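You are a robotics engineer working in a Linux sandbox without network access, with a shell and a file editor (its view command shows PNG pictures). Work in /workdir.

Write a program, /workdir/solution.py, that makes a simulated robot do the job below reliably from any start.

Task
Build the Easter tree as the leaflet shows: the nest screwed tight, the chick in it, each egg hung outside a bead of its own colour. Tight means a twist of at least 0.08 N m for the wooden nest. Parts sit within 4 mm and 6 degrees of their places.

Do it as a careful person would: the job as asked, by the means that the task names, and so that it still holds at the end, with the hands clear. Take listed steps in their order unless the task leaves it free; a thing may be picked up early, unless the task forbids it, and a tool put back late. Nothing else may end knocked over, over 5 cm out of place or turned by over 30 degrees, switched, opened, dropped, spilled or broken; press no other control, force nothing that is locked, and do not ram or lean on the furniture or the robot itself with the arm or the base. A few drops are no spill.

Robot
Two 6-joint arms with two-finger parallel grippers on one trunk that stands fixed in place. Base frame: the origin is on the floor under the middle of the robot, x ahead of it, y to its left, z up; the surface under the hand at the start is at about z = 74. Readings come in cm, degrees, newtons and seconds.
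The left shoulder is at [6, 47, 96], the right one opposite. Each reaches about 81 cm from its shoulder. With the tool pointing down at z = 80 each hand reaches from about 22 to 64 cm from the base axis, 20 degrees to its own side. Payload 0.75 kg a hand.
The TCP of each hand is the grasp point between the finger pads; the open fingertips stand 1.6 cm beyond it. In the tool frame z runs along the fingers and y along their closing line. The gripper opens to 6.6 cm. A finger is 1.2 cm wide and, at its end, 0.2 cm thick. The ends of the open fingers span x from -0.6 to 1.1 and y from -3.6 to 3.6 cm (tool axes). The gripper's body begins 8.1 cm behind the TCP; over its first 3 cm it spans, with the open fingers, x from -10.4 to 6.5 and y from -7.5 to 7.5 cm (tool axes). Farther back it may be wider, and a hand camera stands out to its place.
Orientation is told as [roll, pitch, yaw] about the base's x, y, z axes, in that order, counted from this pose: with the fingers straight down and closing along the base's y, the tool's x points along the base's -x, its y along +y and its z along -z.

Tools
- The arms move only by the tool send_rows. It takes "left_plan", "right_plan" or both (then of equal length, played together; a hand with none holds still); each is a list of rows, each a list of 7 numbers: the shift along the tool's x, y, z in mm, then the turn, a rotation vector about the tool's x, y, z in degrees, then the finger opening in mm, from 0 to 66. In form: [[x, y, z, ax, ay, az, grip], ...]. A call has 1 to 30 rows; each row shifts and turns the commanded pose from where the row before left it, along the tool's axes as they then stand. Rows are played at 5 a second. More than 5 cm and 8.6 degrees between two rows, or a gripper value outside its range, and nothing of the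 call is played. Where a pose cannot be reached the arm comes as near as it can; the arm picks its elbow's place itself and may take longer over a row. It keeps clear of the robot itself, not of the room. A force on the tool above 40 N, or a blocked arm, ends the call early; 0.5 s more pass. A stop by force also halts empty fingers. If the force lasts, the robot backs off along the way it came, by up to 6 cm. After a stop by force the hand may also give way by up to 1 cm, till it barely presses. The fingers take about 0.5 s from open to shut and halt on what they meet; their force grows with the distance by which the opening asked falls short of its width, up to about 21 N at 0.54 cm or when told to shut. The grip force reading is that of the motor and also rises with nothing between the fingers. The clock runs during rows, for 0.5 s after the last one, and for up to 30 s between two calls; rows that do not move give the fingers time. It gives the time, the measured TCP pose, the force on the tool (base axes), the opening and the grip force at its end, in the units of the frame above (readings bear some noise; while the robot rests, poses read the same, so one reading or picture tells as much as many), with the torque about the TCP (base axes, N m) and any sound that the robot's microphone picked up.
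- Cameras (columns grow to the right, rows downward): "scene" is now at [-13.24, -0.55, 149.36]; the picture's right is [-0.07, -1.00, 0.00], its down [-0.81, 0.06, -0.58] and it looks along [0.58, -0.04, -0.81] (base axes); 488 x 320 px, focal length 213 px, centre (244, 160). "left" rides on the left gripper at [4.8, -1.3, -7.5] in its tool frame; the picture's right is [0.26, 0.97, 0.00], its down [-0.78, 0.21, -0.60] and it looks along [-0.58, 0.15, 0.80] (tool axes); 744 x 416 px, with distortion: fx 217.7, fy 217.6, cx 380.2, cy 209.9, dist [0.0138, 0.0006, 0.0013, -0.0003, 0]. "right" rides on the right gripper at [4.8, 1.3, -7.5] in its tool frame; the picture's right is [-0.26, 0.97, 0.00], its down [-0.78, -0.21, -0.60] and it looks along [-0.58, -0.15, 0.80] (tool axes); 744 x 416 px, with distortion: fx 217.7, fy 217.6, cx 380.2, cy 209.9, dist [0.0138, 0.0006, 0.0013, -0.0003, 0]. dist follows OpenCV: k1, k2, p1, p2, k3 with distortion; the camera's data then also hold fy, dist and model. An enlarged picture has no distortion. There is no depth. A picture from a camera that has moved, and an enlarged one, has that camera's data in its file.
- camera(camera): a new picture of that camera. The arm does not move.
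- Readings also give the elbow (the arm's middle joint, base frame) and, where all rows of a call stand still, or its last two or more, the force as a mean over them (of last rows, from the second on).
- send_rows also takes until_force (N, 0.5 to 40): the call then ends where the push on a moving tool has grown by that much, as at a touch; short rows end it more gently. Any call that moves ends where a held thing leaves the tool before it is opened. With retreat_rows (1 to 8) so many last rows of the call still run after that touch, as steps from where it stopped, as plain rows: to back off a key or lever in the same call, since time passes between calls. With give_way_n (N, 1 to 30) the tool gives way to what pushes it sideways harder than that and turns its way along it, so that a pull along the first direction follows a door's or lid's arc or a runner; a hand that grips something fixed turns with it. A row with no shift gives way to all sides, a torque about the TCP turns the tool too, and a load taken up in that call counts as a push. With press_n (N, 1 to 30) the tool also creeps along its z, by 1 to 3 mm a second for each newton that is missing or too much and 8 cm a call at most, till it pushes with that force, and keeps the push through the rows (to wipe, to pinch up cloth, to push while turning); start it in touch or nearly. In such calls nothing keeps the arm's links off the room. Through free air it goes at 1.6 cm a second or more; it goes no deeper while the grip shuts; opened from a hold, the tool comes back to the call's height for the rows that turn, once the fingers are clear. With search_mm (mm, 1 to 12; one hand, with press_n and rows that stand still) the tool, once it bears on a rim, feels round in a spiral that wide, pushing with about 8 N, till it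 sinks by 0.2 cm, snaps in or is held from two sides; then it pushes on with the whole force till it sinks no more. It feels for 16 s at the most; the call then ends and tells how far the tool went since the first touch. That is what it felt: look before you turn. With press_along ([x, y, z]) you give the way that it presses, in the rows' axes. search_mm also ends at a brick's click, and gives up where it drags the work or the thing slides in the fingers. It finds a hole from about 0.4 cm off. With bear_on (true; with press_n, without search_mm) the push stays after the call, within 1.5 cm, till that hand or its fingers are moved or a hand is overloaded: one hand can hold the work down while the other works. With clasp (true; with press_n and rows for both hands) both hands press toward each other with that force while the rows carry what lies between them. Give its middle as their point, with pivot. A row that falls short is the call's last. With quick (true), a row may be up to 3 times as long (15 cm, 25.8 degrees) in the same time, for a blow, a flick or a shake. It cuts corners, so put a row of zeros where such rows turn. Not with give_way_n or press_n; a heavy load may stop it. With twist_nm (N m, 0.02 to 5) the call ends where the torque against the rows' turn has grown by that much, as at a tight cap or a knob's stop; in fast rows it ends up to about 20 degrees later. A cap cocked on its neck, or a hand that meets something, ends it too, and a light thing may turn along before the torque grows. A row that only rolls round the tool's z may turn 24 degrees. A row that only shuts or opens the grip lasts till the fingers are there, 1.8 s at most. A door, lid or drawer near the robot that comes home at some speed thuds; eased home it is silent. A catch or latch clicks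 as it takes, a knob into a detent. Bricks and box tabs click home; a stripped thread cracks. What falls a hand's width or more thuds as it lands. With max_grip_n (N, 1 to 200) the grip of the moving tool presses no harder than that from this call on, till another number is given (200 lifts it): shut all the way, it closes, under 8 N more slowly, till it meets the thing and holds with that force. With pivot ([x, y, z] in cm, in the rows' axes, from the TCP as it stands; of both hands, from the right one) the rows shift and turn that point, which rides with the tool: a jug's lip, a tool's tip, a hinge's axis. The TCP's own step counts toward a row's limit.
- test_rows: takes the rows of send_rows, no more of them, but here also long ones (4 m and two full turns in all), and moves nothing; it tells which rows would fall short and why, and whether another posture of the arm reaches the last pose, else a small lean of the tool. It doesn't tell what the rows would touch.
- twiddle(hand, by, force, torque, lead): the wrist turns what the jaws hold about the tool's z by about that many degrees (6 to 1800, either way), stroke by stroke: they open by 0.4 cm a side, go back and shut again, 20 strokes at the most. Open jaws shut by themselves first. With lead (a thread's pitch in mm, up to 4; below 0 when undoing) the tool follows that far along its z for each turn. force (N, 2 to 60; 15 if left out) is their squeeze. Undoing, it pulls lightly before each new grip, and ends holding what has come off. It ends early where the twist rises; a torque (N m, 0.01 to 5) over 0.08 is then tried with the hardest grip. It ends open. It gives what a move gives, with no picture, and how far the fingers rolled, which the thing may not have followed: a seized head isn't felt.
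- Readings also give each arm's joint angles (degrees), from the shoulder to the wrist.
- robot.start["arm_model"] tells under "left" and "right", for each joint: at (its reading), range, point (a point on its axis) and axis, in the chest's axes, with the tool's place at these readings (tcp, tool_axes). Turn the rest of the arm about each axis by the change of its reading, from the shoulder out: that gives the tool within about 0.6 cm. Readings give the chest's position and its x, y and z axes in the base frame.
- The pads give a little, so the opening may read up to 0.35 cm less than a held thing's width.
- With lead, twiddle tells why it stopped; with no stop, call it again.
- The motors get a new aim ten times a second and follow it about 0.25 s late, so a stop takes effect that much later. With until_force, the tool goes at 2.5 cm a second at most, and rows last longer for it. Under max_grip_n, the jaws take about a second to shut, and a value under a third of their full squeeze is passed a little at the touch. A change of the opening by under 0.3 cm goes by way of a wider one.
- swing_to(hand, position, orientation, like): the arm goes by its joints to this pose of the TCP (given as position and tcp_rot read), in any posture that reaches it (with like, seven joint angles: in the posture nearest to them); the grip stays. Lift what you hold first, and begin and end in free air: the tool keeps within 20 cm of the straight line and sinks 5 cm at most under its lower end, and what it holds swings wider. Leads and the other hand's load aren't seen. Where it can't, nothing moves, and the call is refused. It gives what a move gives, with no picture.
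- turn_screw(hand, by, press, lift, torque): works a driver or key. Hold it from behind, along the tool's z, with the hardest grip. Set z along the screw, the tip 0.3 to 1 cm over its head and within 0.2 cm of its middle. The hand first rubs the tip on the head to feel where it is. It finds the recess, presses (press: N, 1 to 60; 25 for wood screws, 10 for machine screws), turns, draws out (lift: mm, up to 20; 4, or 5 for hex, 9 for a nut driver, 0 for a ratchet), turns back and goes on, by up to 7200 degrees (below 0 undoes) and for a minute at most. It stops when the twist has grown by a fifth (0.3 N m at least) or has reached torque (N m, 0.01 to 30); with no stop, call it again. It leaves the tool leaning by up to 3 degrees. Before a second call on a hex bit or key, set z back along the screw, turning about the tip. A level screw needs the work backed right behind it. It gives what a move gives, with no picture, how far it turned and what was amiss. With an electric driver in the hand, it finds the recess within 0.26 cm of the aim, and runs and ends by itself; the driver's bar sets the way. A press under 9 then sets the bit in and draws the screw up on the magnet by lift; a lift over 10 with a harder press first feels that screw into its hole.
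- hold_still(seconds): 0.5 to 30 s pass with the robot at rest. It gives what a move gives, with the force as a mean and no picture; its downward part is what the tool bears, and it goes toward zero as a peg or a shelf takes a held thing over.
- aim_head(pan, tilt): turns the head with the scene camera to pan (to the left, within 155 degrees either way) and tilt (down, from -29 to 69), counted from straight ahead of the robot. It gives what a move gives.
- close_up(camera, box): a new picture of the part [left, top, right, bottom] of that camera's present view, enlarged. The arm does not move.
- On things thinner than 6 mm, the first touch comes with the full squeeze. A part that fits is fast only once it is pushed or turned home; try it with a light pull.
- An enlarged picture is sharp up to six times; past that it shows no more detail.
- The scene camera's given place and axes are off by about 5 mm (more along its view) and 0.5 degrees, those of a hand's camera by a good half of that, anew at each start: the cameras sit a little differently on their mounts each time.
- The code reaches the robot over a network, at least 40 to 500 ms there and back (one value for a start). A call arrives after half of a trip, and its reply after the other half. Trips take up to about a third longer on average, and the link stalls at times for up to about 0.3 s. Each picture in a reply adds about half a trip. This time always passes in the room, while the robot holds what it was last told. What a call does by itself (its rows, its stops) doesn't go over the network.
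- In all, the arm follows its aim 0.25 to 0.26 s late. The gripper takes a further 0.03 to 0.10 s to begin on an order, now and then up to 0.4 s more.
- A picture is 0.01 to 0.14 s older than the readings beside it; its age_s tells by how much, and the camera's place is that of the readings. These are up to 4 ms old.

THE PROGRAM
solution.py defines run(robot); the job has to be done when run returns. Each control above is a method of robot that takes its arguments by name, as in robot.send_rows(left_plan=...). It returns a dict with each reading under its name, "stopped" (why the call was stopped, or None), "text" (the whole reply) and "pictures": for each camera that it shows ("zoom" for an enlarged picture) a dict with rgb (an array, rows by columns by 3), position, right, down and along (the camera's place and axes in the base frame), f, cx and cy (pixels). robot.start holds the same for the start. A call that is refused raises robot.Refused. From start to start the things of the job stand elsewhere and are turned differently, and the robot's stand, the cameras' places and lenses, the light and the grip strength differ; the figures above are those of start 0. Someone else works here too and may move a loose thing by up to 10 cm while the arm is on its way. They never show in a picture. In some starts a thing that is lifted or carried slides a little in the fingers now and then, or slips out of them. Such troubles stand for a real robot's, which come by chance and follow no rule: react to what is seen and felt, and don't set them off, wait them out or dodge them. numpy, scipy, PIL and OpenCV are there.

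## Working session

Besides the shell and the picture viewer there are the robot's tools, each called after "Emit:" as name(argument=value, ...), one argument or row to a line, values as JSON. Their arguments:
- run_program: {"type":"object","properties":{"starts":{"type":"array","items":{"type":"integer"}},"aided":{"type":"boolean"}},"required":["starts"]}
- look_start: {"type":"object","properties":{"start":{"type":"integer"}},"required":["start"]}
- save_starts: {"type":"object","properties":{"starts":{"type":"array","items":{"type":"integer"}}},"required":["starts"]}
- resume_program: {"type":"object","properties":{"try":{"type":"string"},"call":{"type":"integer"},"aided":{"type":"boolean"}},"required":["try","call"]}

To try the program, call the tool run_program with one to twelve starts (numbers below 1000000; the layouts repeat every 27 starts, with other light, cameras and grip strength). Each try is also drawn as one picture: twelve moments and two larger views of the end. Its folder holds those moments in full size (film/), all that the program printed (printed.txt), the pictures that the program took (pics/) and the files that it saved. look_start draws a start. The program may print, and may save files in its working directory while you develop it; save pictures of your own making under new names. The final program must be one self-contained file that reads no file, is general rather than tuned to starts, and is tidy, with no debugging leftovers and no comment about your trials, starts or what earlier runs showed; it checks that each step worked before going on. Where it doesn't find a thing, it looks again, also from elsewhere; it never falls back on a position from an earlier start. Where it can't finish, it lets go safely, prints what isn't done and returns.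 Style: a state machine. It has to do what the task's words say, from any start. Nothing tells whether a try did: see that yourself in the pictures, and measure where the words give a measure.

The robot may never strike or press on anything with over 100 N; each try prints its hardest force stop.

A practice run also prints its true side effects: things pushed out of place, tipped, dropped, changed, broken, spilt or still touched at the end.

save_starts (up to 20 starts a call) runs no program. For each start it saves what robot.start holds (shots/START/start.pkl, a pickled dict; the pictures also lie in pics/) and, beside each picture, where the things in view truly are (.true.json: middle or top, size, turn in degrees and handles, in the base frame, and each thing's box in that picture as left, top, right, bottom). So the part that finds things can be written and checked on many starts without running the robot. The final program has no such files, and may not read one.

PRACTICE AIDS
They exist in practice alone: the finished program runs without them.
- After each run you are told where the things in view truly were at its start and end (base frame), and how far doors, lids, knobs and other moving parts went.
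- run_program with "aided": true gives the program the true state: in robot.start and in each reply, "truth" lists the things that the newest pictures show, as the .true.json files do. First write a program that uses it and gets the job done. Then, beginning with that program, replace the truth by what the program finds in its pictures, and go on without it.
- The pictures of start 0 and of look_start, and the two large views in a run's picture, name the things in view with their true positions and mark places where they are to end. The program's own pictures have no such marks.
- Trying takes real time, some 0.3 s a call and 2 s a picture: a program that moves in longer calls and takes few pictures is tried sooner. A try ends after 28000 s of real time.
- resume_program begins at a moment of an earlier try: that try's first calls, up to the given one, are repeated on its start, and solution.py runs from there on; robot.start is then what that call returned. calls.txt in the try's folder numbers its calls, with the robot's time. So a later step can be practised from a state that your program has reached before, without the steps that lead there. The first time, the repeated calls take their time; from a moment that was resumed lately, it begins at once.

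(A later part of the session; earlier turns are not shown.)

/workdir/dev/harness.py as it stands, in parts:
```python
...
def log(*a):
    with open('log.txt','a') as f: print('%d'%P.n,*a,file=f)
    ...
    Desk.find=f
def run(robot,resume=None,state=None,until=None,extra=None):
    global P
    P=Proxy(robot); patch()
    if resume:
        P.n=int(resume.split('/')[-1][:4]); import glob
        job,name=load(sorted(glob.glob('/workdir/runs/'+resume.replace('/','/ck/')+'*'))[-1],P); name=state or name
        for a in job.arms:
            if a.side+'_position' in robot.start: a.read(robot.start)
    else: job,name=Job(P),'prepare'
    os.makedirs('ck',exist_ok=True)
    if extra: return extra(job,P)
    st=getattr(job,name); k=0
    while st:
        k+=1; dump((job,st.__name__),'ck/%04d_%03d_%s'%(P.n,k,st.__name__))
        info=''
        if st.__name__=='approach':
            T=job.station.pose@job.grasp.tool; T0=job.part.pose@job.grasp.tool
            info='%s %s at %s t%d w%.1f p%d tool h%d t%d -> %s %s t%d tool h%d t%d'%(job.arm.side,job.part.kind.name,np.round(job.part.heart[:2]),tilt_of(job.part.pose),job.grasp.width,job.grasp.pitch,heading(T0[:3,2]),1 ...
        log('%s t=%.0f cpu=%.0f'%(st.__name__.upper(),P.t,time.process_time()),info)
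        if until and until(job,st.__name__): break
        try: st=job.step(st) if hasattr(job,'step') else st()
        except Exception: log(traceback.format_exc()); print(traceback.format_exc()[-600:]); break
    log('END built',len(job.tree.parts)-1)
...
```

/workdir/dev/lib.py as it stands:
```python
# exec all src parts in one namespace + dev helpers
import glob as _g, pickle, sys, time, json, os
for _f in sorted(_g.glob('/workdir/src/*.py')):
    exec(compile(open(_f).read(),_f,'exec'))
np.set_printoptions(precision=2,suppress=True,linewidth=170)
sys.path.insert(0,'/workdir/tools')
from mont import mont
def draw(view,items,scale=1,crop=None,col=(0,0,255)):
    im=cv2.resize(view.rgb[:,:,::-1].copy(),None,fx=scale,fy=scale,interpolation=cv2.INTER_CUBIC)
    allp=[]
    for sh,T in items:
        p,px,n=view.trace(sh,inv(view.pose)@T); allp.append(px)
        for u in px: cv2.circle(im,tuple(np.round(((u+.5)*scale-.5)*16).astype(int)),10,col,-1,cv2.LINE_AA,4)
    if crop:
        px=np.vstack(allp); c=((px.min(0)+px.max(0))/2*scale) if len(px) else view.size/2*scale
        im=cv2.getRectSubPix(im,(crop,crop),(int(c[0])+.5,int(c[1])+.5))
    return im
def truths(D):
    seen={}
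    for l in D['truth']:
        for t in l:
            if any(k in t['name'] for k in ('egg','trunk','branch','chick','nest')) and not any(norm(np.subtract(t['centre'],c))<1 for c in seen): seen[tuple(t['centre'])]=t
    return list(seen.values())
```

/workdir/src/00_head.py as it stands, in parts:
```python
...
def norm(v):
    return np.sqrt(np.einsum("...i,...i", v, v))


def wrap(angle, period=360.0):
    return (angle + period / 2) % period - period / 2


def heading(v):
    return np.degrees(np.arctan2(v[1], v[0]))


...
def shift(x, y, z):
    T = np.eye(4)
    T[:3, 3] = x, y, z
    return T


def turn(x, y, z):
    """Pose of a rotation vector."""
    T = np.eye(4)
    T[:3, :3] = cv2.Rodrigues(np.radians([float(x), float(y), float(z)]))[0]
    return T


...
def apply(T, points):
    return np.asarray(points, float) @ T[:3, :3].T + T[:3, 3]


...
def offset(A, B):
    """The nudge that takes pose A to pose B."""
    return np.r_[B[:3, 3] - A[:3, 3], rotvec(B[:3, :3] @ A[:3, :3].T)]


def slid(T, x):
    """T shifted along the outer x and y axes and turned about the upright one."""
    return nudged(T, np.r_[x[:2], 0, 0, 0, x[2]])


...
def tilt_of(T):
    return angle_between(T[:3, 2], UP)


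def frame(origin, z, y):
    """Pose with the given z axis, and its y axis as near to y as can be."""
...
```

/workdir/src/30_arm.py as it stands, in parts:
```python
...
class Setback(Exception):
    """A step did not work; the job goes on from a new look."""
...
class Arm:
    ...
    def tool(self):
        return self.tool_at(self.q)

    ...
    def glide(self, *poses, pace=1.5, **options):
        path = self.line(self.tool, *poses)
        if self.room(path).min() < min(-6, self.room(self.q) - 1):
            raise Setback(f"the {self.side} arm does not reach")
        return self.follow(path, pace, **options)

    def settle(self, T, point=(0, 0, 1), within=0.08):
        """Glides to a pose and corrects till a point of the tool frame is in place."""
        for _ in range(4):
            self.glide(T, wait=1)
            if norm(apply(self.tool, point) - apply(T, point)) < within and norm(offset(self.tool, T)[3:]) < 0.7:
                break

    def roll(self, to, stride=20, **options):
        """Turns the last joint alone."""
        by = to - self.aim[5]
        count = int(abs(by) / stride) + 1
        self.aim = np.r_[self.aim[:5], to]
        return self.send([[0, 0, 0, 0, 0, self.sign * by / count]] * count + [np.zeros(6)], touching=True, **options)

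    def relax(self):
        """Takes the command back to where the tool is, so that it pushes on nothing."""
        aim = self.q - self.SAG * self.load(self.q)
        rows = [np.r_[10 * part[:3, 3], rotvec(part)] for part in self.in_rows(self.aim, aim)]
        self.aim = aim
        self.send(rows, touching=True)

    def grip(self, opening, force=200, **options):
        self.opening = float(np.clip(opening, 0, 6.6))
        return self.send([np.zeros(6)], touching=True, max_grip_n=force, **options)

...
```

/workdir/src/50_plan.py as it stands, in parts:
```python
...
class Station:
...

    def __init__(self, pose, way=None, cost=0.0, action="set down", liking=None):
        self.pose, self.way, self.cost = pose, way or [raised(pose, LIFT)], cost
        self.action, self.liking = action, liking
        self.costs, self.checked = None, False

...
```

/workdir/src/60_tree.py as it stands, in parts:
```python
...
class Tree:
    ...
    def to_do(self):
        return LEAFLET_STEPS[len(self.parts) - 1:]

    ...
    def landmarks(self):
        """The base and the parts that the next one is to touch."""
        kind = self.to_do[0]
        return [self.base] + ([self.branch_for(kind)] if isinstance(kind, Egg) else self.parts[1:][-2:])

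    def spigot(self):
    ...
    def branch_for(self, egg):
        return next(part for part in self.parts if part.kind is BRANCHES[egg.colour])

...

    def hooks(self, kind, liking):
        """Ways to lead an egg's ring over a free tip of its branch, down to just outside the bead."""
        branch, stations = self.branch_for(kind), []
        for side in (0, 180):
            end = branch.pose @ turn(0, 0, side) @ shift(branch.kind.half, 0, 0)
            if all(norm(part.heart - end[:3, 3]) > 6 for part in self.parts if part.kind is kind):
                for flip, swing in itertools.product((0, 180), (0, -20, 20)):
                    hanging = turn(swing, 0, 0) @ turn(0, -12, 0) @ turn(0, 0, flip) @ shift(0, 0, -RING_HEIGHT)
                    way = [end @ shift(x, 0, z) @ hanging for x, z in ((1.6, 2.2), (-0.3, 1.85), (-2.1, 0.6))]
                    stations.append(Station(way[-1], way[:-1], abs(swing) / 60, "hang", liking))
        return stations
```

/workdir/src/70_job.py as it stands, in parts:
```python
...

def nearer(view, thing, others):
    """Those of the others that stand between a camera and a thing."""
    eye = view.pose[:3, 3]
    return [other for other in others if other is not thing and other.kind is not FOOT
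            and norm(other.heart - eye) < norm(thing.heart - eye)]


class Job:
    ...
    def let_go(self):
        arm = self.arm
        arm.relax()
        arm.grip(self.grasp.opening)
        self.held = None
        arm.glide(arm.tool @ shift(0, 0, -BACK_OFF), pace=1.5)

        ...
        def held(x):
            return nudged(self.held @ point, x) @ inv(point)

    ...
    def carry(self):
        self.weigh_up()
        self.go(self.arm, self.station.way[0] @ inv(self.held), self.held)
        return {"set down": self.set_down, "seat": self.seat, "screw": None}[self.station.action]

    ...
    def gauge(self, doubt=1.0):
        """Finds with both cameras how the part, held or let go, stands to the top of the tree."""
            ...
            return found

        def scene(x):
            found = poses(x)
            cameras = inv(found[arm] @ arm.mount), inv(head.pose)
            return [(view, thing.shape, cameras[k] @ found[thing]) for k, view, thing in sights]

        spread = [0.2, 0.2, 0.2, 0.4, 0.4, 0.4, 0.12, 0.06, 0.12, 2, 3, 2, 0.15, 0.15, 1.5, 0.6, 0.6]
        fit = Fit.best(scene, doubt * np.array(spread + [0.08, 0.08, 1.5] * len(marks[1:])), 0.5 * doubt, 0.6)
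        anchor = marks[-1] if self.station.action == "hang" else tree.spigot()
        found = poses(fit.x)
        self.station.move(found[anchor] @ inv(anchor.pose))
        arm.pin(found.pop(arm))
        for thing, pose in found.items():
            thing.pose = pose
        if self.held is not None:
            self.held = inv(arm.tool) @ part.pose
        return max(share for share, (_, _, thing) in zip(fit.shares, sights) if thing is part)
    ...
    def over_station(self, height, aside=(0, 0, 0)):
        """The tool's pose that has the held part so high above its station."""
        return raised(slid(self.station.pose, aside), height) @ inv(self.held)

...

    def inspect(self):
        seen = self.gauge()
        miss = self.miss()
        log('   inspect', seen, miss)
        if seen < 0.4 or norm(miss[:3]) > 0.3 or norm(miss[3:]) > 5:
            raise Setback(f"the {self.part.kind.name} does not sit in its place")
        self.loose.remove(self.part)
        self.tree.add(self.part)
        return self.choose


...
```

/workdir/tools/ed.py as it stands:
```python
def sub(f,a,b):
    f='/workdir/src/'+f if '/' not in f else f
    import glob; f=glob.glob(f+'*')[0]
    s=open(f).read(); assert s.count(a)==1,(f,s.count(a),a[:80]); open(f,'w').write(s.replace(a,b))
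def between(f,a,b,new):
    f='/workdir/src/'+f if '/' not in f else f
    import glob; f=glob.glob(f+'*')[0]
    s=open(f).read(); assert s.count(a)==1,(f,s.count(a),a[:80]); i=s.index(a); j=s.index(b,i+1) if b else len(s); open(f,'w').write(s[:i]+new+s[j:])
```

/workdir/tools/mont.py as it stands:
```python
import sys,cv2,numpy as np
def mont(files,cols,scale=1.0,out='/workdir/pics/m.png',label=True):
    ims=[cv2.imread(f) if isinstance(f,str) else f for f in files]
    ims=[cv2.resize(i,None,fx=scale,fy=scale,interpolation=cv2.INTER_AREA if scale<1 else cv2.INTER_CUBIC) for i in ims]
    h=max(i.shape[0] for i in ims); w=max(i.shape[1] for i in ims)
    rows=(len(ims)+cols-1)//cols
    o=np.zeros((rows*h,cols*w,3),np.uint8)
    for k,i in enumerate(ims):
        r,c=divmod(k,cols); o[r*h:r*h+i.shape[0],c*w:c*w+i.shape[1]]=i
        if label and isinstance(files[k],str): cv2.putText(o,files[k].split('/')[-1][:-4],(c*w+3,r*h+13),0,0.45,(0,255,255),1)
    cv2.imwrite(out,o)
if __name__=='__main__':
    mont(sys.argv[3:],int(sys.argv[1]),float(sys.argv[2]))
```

```bash
cd /workdir
cat > /tmp/e.py <<'EOF'
import sys; sys.path.insert(0,'/workdir/tools')
from ed import *
sub('70','''        return {"set down": self.set_down, "seat": self.seat, "screw": None}[self.station.action]''','''        return getattr(self, self.station.action)''')
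sub('50','action="set down"','action="set_down"')
between('70','    def inspect(self','\n\ndef run(','''    def screw(self):
        """Sets the nest on the stud with the wrist wound back."""
        arm = self.arm
        arm.roll(-STROKE)
        self.station.pose = slid(self.station.pose, (0, 0, self.miss()[5]))
        self.gauge()
        for _ in range(8):
            arm.glide(self.over_station(1.3), pace=0.6, wait=1, touching=True)
            self.gauge(0.5)
            arm.settle(self.over_station(0.9), self.held[:3, 3], 0.07)
            arm.glide(self.over_station(0.3), pace=0.2, wait=1, touching=True)
            self.gauge(0.7)
            log('   attempt', self.miss())
            if norm(self.miss()[:2]) < 0.15 and self.miss()[2] < 0.8:
                self.strokes = 0
                return self.wind
        raise Setback("the nest does not go onto the stud")

    def wind(self):
        """One stroke of the wrist and, unless the twist has risen, a new grip."""
        arm = self.arm
        self.strokes += 1
        if self.strokes > 25:
            raise Setback("the nest does not go down its thread")
        arm.grip(0, 10)
        if arm.roll(STROKE, 6, twist_nm=0.06)["stopped"] and arm.width > 3.8:
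            return self.tighten
        return self.regrip

    def regrip(self):
        arm = self.arm
        arm.grip(self.grasp.opening)
        self.held = None
        arm.roll(-STROKE)
        self.gauge(0.7)
        log('   regrip', self.miss(), apply(inv(arm.tool), self.part.pose[:3, 3]))
        arm.settle(frame(apply(self.part.pose, self.grasp.tool[:3, 3]), -UP, arm.tool[:3, 1]), within=0.1)
        arm.relax()
        return self.wind

    def tighten(self):
        """Turns on in small steps till the twist is well above the one asked for."""
        arm = self.arm
        while arm.q[5] < STROKE + 15:
            before = arm.twist
            arm.roll(arm.aim[5] + 2, 1)
            log('   twist', arm.q[5], arm.twist, arm.aim[5] - arm.q[5])
            if (before + arm.twist) / 2 > WRIST_FRICTION + 1.7 * TIGHT:
                return self.untwist
        return self.regrip

    def untwist(self):
        """Tightening has taken up the play of all the pegs; turns the stack back to the middle of it."""
        arm, top = self.arm, self.tree.parts[-1]
        for _ in range(3):
            arm.grip(self.grasp.opening)
            self.held = None
            self.gauge()
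            twisted = wrap(heading(self.tree.base.pose[:3, 0]) - heading(top.pose[:3, 0]), 90)
            log('   twisted', twisted, [wrap(heading(p.pose[:3, 0]), 90).round(1).item() for p in self.tree.parts])
            if abs(twisted) < 1.5:
                break
            arm.grip(0, 4)
            arm.roll(arm.q[5] - np.clip(twisted, -8, 8), 1)
        self.let_go()
        return self.inspect

    def nestle(self):
        """Lowers the chick into the nest."""
        arm = self.arm
        self.gauge()
        for _ in range(6):
            arm.glide(self.over_station(1.4), pace=0.6, wait=1, touching=True)
            self.gauge(0.7)
            arm.settle(self.over_station(0.7), self.held[:3, 3], 0.08)
            arm.glide(self.over_station(-0.15), pace=0.2, wait=1, touching=True)
            self.gauge(0.7)
            log('   attempt', self.miss())
            if norm(self.miss()[:3]) < 0.25:
                break
        self.let_go()
        return self.inspect

    def hang(self):
        """Leads the egg's ring over the tip of the branch and down to the bead."""
        arm, station = self.arm, self.station
        self.gauge()
        for k, pose in enumerate(station.way):
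            arm.settle(station.way[k] @ inv(self.held), apply(self.held, RING_HEIGHT * UP), 0.15)
            self.gauge(0.7)
            log('   way', apply(self.part.pose, RING_HEIGHT * UP) - apply(station.way[k], RING_HEIGHT * UP), offset(station.way[k], self.part.pose)[3:])
        arm.glide(self.over_station(0), self.over_station(-0.45), pace=0.4, wait=1, touching=True)
        self.gauge(0.7)
        log('   hung', self.miss())
        self.let_go()
        self.part.pose = station.pose = self.tree.hanging(self.part)
        return self.inspect

    def inspect(self):
        seen = self.gauge()
        miss = self.miss()
        log('   inspect', seen, miss)
        if seen < 0.4 or norm(miss[:3]) > 0.3 or tilt_of(self.part.pose) > 5:
            log('BAD')
        self.loose.remove(self.part)
        self.tree.add(self.part)
        return self.choose if self.tree.to_do else None
''')
sub('70','''

def nearer(''','''
TIGHT, WRIST_FRICTION, STROKE = 0.08, 0.035, 150


def nearer(''')
sub('60','''    def hooks(self''','''    def hanging(self, egg):
        """The pose in which an egg comes to rest on the hook next to it."""
        branch = self.branch_for(egg.kind)
        side = np.sign(apply(inv(branch.pose), egg.heart)[0])
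        yaw = 0 if branch.pose[:3, 0] @ egg.pose[:3, 0] > 0 else 180
        return branch.pose @ shift(side * (branch.kind.half - 2.3), 0, ROD_HEIGHT - 0.65 - RING_HEIGHT) @ turn(0, 0, yaw)

    def hooks(self''')
sub('60','''        """The base and the parts that the next one is to touch."""
        kind = self.to_do[0]
        return [self.base] + ([self.branch_for(kind)] if isinstance(kind, Egg) else self.parts[1:][-2:])
''','''        """The base, the branches and the parts that the next one is to touch."""
        touched = [] if isinstance(self.to_do[0], Egg) else self.parts[-2:]
        return [part for part in self.parts if part is self.base or isinstance(part.kind, Branch) or part in touched]
''')
sub('70','[0.08, 0.08, 1.5] * len','[0.08, 0.08, 2.5] * len')
sub('70','anchor = marks[-1] if self.station.action == "hang" else','anchor = tree.branch_for(part.kind) if isinstance(part.kind, Egg) else')
sub('70','wrap(heading(self.tree.base.pose[:3, 0]) - heading(top','wrap(heading(self.tree.parts[2].pose[:3, 0]) - heading(top')
EOF
python3 /tmp/e.py
cat > solution.py <<'EOF'
import os; os.environ['OMP_NUM_THREADS']='1'
import sys; sys.path.insert(0,'/workdir/dev')
import harness
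harness.DUMP=True
def run(robot): harness.run(robot,resume='022_start0/0469')
EOF
```

```text
(no output)
```

Emit:
resume_program(
  try="022_start0",
  call=469,
)

```text
start 0: the program ran to its end; ended at 1249 s after 440 calls; force stops 0; side effects: none; picture: runs/025_start0/film.png
truly, at the start (base frame, cm): long trunk piece middle [32.6, -13.4, 79.2], turned -16.0 degrees; longest branch middle [27.7, 3.0, 75.7], turned -90.0 degrees; hanging egg middle [61.1, -58.6, 77.1], turned -33.0 degrees; hanging egg middle [50.6, -55.0, 77.1], turned 101.0 degrees; short trunk piece middle [42.9, 29.2, 77.1], turned -84.0 degrees; long branch middle [27.7, -27.0, 75.7], turned -90.0 degrees; hanging egg middle [45.3, -50.6, 77.7], turned -101.0 degrees; hanging egg middle [39.1, -30.0, 77.7], turned -37.0 degrees; short trunk piece middle [42.1, 2.0, 77.7], turned 161.0 degrees; short branch middle [34.0, 3.0, 75.7], turned -90.0 degrees; hanging egg middle [34.3, -47.3, 77.7], turned 116.0 degrees; hanging egg middle [33.1, -40.8, 77.7], turned -19.0 degrees; studded trunk piece middle [67.2, 25.2, 76.7], turned -97.0 degrees; shortest branch middle [34.0, -27.0, 75.7], turned -90.0 degrees; hanging egg middle [39.9, -49.7, 77.7], turned 36.0 degrees; hanging egg middle [55.3, -38.1, 77.7], turned -160.0 degrees
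truly, at the end (base frame, cm): long trunk piece middle [43.1, -14.7, 81.4], turned 79.0 degrees; longest branch middle [43.1, -14.7, 84.4], turned -13.0 degrees; hanging egg middle [54.5, -17.3, 81.3], turned 80.0 degrees; hanging egg middle [31.8, -12.2, 81.3], turned -107.0 degrees; short trunk piece middle [43.1, -14.7, 92.2], turned -98.0 degrees; long branch middle [43.1, -14.7, 89.0], turned 83.0 degrees; hanging egg middle [44.3, -5.2, 85.9], turned -22.0 degrees; hanging egg middle [41.9, -24.2, 85.9], turned -23.0 degrees; short trunk piece middle [43.1, -14.7, 87.6], turned -99.0 degrees; short branch middle [43.1, -14.7, 93.5], turned -8.0 degrees; hanging egg middle [50.0, -15.7, 90.5], turned 85.0 degrees; hanging egg middle [36.0, -13.7, 90.5], turned 81.0 degrees; studded trunk piece middle [43.1, -14.7, 96.4], turned -96.0 degrees; shortest branch middle [43.1, -14.7, 98.1], turned 82.0 degrees; hanging egg middle [42.3, -19.9, 95.1], turned -10.0 degrees; hanging egg middle [43.9, -9.4, 95.1], turned 172.0 degrees
truly, parts that move: yellow gift box right inner wall turns from 90 (shut) to 0 (open) degrees: -0 at the start, -0 to -0 on the way, -0 at the end; yellow gift box right wall top turns from 90 (shut) to 0 (open) degrees: -0 at the start, -0 to -0 on the way, -0 at the end; yellow gift box right front ear turns from 90 (shut) to 0 (open) degrees: -0 at the start, -0 to -0 on the way, -0 at the end; yellow gift box right outer wall turns from 90 (shut) to 0 (open) degrees: -0 at the start, -0 to -0 on the way, -0 at the end; yellow gift box right back ear turns from 90 (shut) to 0 (open) degrees: 0 at the start, 0 to 0 on the way, 0 at the end
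```

```bash
cd /workdir && sed -i 's/\\|SEAT"/\\|SEAT\\|WIND\\|REGRIP"/' tools/lg; tools/lg 025 80
```

```text
== 025_start0
471 SCREW t=582 cpu=3 
 -0.   -0.03  0.   -0.02]
  0.   -0.   -0.   -0.05]
 -0.    0.03  0.01  0.99]
484    attempt [-0.11  0.02  0.63  0.51 -0.3  -0.29]
 -0.    0.01 -0.    0.51]
491    regrip [-0.08  0.04  0.55  0.33  0.11  1.68] [0.11 0.03 2.12]
  0.    0.    0.   -3.67]
500    regrip [-0.08  0.02  0.46  0.32  0.02  2.74] [-0.16  0.09  2.67]
  0.   -0.01  0.01  3.2 ]
512    regrip [-0.07  0.02  0.39  0.32  0.03  2.04] [-0.06 -0.07  2.73]
 -0.   -0.    0.01 -0.92]
524    regrip [-0.07  0.03  0.31  0.31  0.06  2.2 ] [0.04 0.16 2.49]
 -0.   -0.   -0.   -0.58]
536    regrip [-0.06  0.02  0.21  0.31 -0.02  2.46] [0.06 0.06 2.61]
 -0.    0.01 -0.   -2.87]
546    regrip [-0.06  0.02  0.14  0.29 -0.05  3.29] [-0.06  0.1   2.59]
 -0.    0.01  0.    0.31]
556    regrip [-0.06  0.03  0.05  0.27 -0.03  3.2 ] [-0.11  0.04  2.43]
563    < send_rows {'twist_nm': 0.06} stopped in row 6 (right hand): the torque grew by the amount asked; the commanded pose is now the measured one 
563 TIGHTEN t=790 cpu=8 
564    twist 59.479382949820256 0.13031558440355623 0.7999243539974188
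565    twist 61.39861902710656 0.16195178929705767 0.8806882767111119
566    twist 63.29250785504762 0.1219424835542918 0.9867994487700571
567    twist 65.41119916699894 0.1724069356325093 0.8681081368187336
568    twist 67.52833132680978 0.11111544664349783 0.7509759770078972
569    twist 69.46526176419177 0.12204521424269886 0.8140455396259085
570    twist 72.0809583194384 0.07293788203829041 0.1983489843792796
571    twist 74.08907938091004 0.07939144123318158 0.19022792290763846
572    twist 76.08243781136572 0.11204862705058044 0.1968694924519525
573    twist 78.1121044535413 0.1324593612367197 0.16720285027636805
574    twist 80.01431035770459 0.13136014743766602 0.26499694611308655
575    twist 81.84576120897808 0.09056223264536963 0.43354609483959905
576    twist 83.82746529853512 0.12978725939769437 0.4518420052825576
577    twist 86.37092290639414 0.052057143526776053 -0.09161560257646784
578    twist 88.05792274484166 0.06199056914080175 0.2213845589760126
579    twist 89.95317293672875 0.10357146386267604 0.32613436708892607
580    twist 91.68912101515701 0.15074665382033453 0.5901862886606608
581    twist 93.47703205702922 0.15312063907118625 0.8022752467884544
582    twist 95.40086430704702 0.1403802859465156 0.8784429967706586
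583    twist 97.38802264916879 0.18206328851349227 0.8912846546488851
584    twist 99.22839922221105 0.20216226652046074 1.0509080816066216
584 UNTWIST t=820 cpu=8 
  0.    0.05 -0.    0.4 ]
587    twisted 3.1753801691774584 [-13.2, -13.1, -14.1, -12.9, -8.0, -13.5, -14.4, -14.4, -17.2]
 -0.    0.01  0.01  1.05]
592    twisted 2.2767777852843665 [-12.6, -12.5, -13.3, -12.3, -7.2, -12.8, -13.5, -13.8, -15.6]
 -0.   -0.   -0.    0.13]
597    twisted 2.3893030027018654 [-12.2, -12.1, -12.7, -12.0, -6.5, -12.5, -12.9, -13.4, -15.1]
 -0.    0.01  0.01 -0.22]
604    inspect 0.7972147230172596 [-0.01 -0.01 -0.04 -0.22  0.59 -1.03]
604 APPROACH t=842 cpu=15 left chick at [54.  7.] t0 w2.1 p30 tool h-14 t30 -> set_down [37.  1.] t0 tool h-14 t30
609 APPROACH t=856 cpu=19 left chick at [54.  7.] t0 w2.1 p30 tool h-63 t29 -> set_down [37.  1.] t0 tool h-15 t30
613 APPROACH t=871 cpu=22 left chick at [54.  7.] t0 w2.1 p30 tool h-16 t30 -> set_down [37.  1.] t0 tool h-14 t30
624 SET_DOWN t=894 cpu=23 
631 SURVEY t=902 cpu=23 
641 APPROACH t=909 cpu=25 right chick at [37.  1.] t0 w2.1 p-15 tool h15 t14 -> nestle [ 43. -15.] t0 tool h46 t15
651 NESTLE t=928 cpu=26 
663    attempt [ 0.04 -0.04  0.18  0.35 -0.4  -0.  ]
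668    inspect 0.589712134025716 [ 0.02 -0.04  0.14 -0.3   0.06  0.01]
668 APPROACH t=942 cpu=30 right pink egg at [ 50. -55.] t0 w3.0 p30 tool h-153 t29 -> hang [ 30. -13.] t23 tool h-47 t20
678 HANG t=964 cpu=33 
  0.  ]
  0.  ]
685    way [0.03 0.04 0.11] [0.16 0.1  0.08]
  0.  ]
690    way [ 0.1  -0.   -0.09] [-0.04 -0.28 -0.09]
  0.  ]
693    hung [ 0.14  0.19 -0.31  0.54 -0.2   0.05]
  0.  ]
698    inspect 0.5877313997651129 [-0.16  0.07  0.17  0.4   1.44 -1.87]
698 APPROACH t=980 cpu=36 right pink egg at [ 61. -58.] t0 w3.0 p-45 tool h11 t44 -> hang [ 56. -16.] t23 tool h101 t54
712 HANG t=1008 cpu=41 
718    way [-0.09 -0.02 -0.1 ] [ 0.18  0.65 -0.5 ]
723    way [-0.    0.01 -0.09] [-0.16  0.17  0.3 ]
726    hung [-0.3   0.17 -0.64 -0.11 -0.35  0.09]
731    inspect 0.6593910455692932 [-0.03 -0.19 -0.08 -1.84  0.71  1.71]
731 APPROACH t=1027 cpu=48 right blue egg at [ 39. -30.] t0 w3.0 p-45 tool h83 t45 -> hang [ 40. -25.] t23 tool h136 t49
741 HANG t=1041 cpu=48 
746    way [-0.03  0.08  0.04] [-0.09 -0.01  0.2 ]
749    way [-0.01  0.   -0.01] [ 0.04  0.51 -0.2 ]
752    hung [ 0.04 -0.07 -0.5   0.16  0.41 -0.56]
757    inspect 0.6435790030996316 [ 0.17 -0.07 -0.05 -1.01 -1.68  0.28]
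757 APPROACH t=1053 cpu=54 right blue egg at [ 45. -50.] t1 w3.0 p-45 tool h-139 t46 -> hang [46. -4.] t23 tool h-20 t59
761 APPROACH t=1066 cpu=54 right blue egg at [ 45. -51.] t1 w3.0 p-45 tool h-131 t43 -> hang [46. -4.] t23 tool h-20 t59
773 HANG t=1087 cpu=58 
781    way [-0.1  -0.01 -0.04] [-0.15 -0.28  0.04]
785    way [-0.03 -0.04 -0.04] [ 0.32 -0.2   0.33]
788    hung [-0.12 -0.11 -0.64  0.17  0.    0.88]
793    inspect 0.778142126488038 [-0.02  0.07  0.01  0.26  0.1  -0.88]
793 APPROACH t=1108 cpu=65 right yellow egg at [ 33. -41.] t0 w3.0 p30 tool h-93 t29 -> hang [ 35. -13.] t11 tool h15 t18
805 HANG t=1132 cpu=69 
  0.  ]
  0.  ]
810    way [ 0.11 -0.04 -0.07] [0.08 0.52 0.44]
  0.  ]
813    way [0.01 0.01 0.08] [-0.43  0.35 -0.24]
  0.  ]
816    hung [-0.02 -0.04 -0.57 -0.05  0.25  0.15]
  0.  ]
821    inspect 0.7191656759698839 [-0.19 -0.03  0.01 -0.29  1.84 -0.6 ]
821 APPROACH t=1144 cpu=72 right yellow egg at [ 34. -47.] t0 w3.0 p30 tool h160 t30 -> hang [ 51. -16.] t11 tool h106 t22
833 HANG t=1165 cpu=73 
838    way [ 0.07  0.02 -0.03] [ 0.21  0.13 -0.05]
842    way [-0.01 -0.03  0.07] [ 0.06 -0.06 -0.19]
845    hung [-0.14  0.05 -0.42  0.02 -0.03 -0.45]
850    inspect 0.6060523708891222 [-0.14  0.04  0.11 -0.09  0.67  1.5 ]
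850 APPROACH t=1178 cpu=76 right purple egg at [ 40. -49.] t0 w3.0 p-30 tool h108 t29 -> hang [ 42. -21.] t11 tool h58 t18
862 HANG t=1198 cpu=77 
867    way [-0.04 -0.    0.1 ] [-0.06 -0.29  0.23]
873    way [-0.04  0.01 -0.05] [-0.19  0.31 -0.11]
876    hung [ 0.11 -0.11 -0.61 -0.16  0.12 -0.19]
881    inspect 0.7065307559822624 [-0.07 -0.18 -0.04 -1.08  0.8  -0.74]
881 APPROACH t=1214 cpu=79 right purple egg at [ 55. -38.] t2 w3.0 p-45 tool h-16 t46 -> hang [44. -8.] t11 tool h-26 t40
893 HANG t=1236 cpu=82 
898    way [-0.07  0.1   0.04] [0.12 0.07 0.45]
901    way [ 0.01 -0.03  0.03] [ 0.19 -0.    0.42]
904    hung [ 0.07  0.03 -0.38  0.28 -0.17  0.01]
909    inspect 0.684361012259723 [ 0.    0.26 -0.03  1.55  0.06  0.39]
909 END built 18
```

View /workdir/runs/025_start0/film.png

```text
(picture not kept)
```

```bash
cd /workdir && sed -i 's/linewidth=170/linewidth=900/' dev/lib.py && git init -q . 2>/dev/null; printf 'runs\nshots\npics\ndata\nstart0\n__pycache__\n' > .gitignore; git add -A >/dev/null 2>&1 && git -c user.name=a -c user.email=a@b commit -qm "first complete tree" ; du -sh runs; df -h . | tail -1
```

```text
1.4G	runs
/dev/vda        252G  3.1G   79G   4% /
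```

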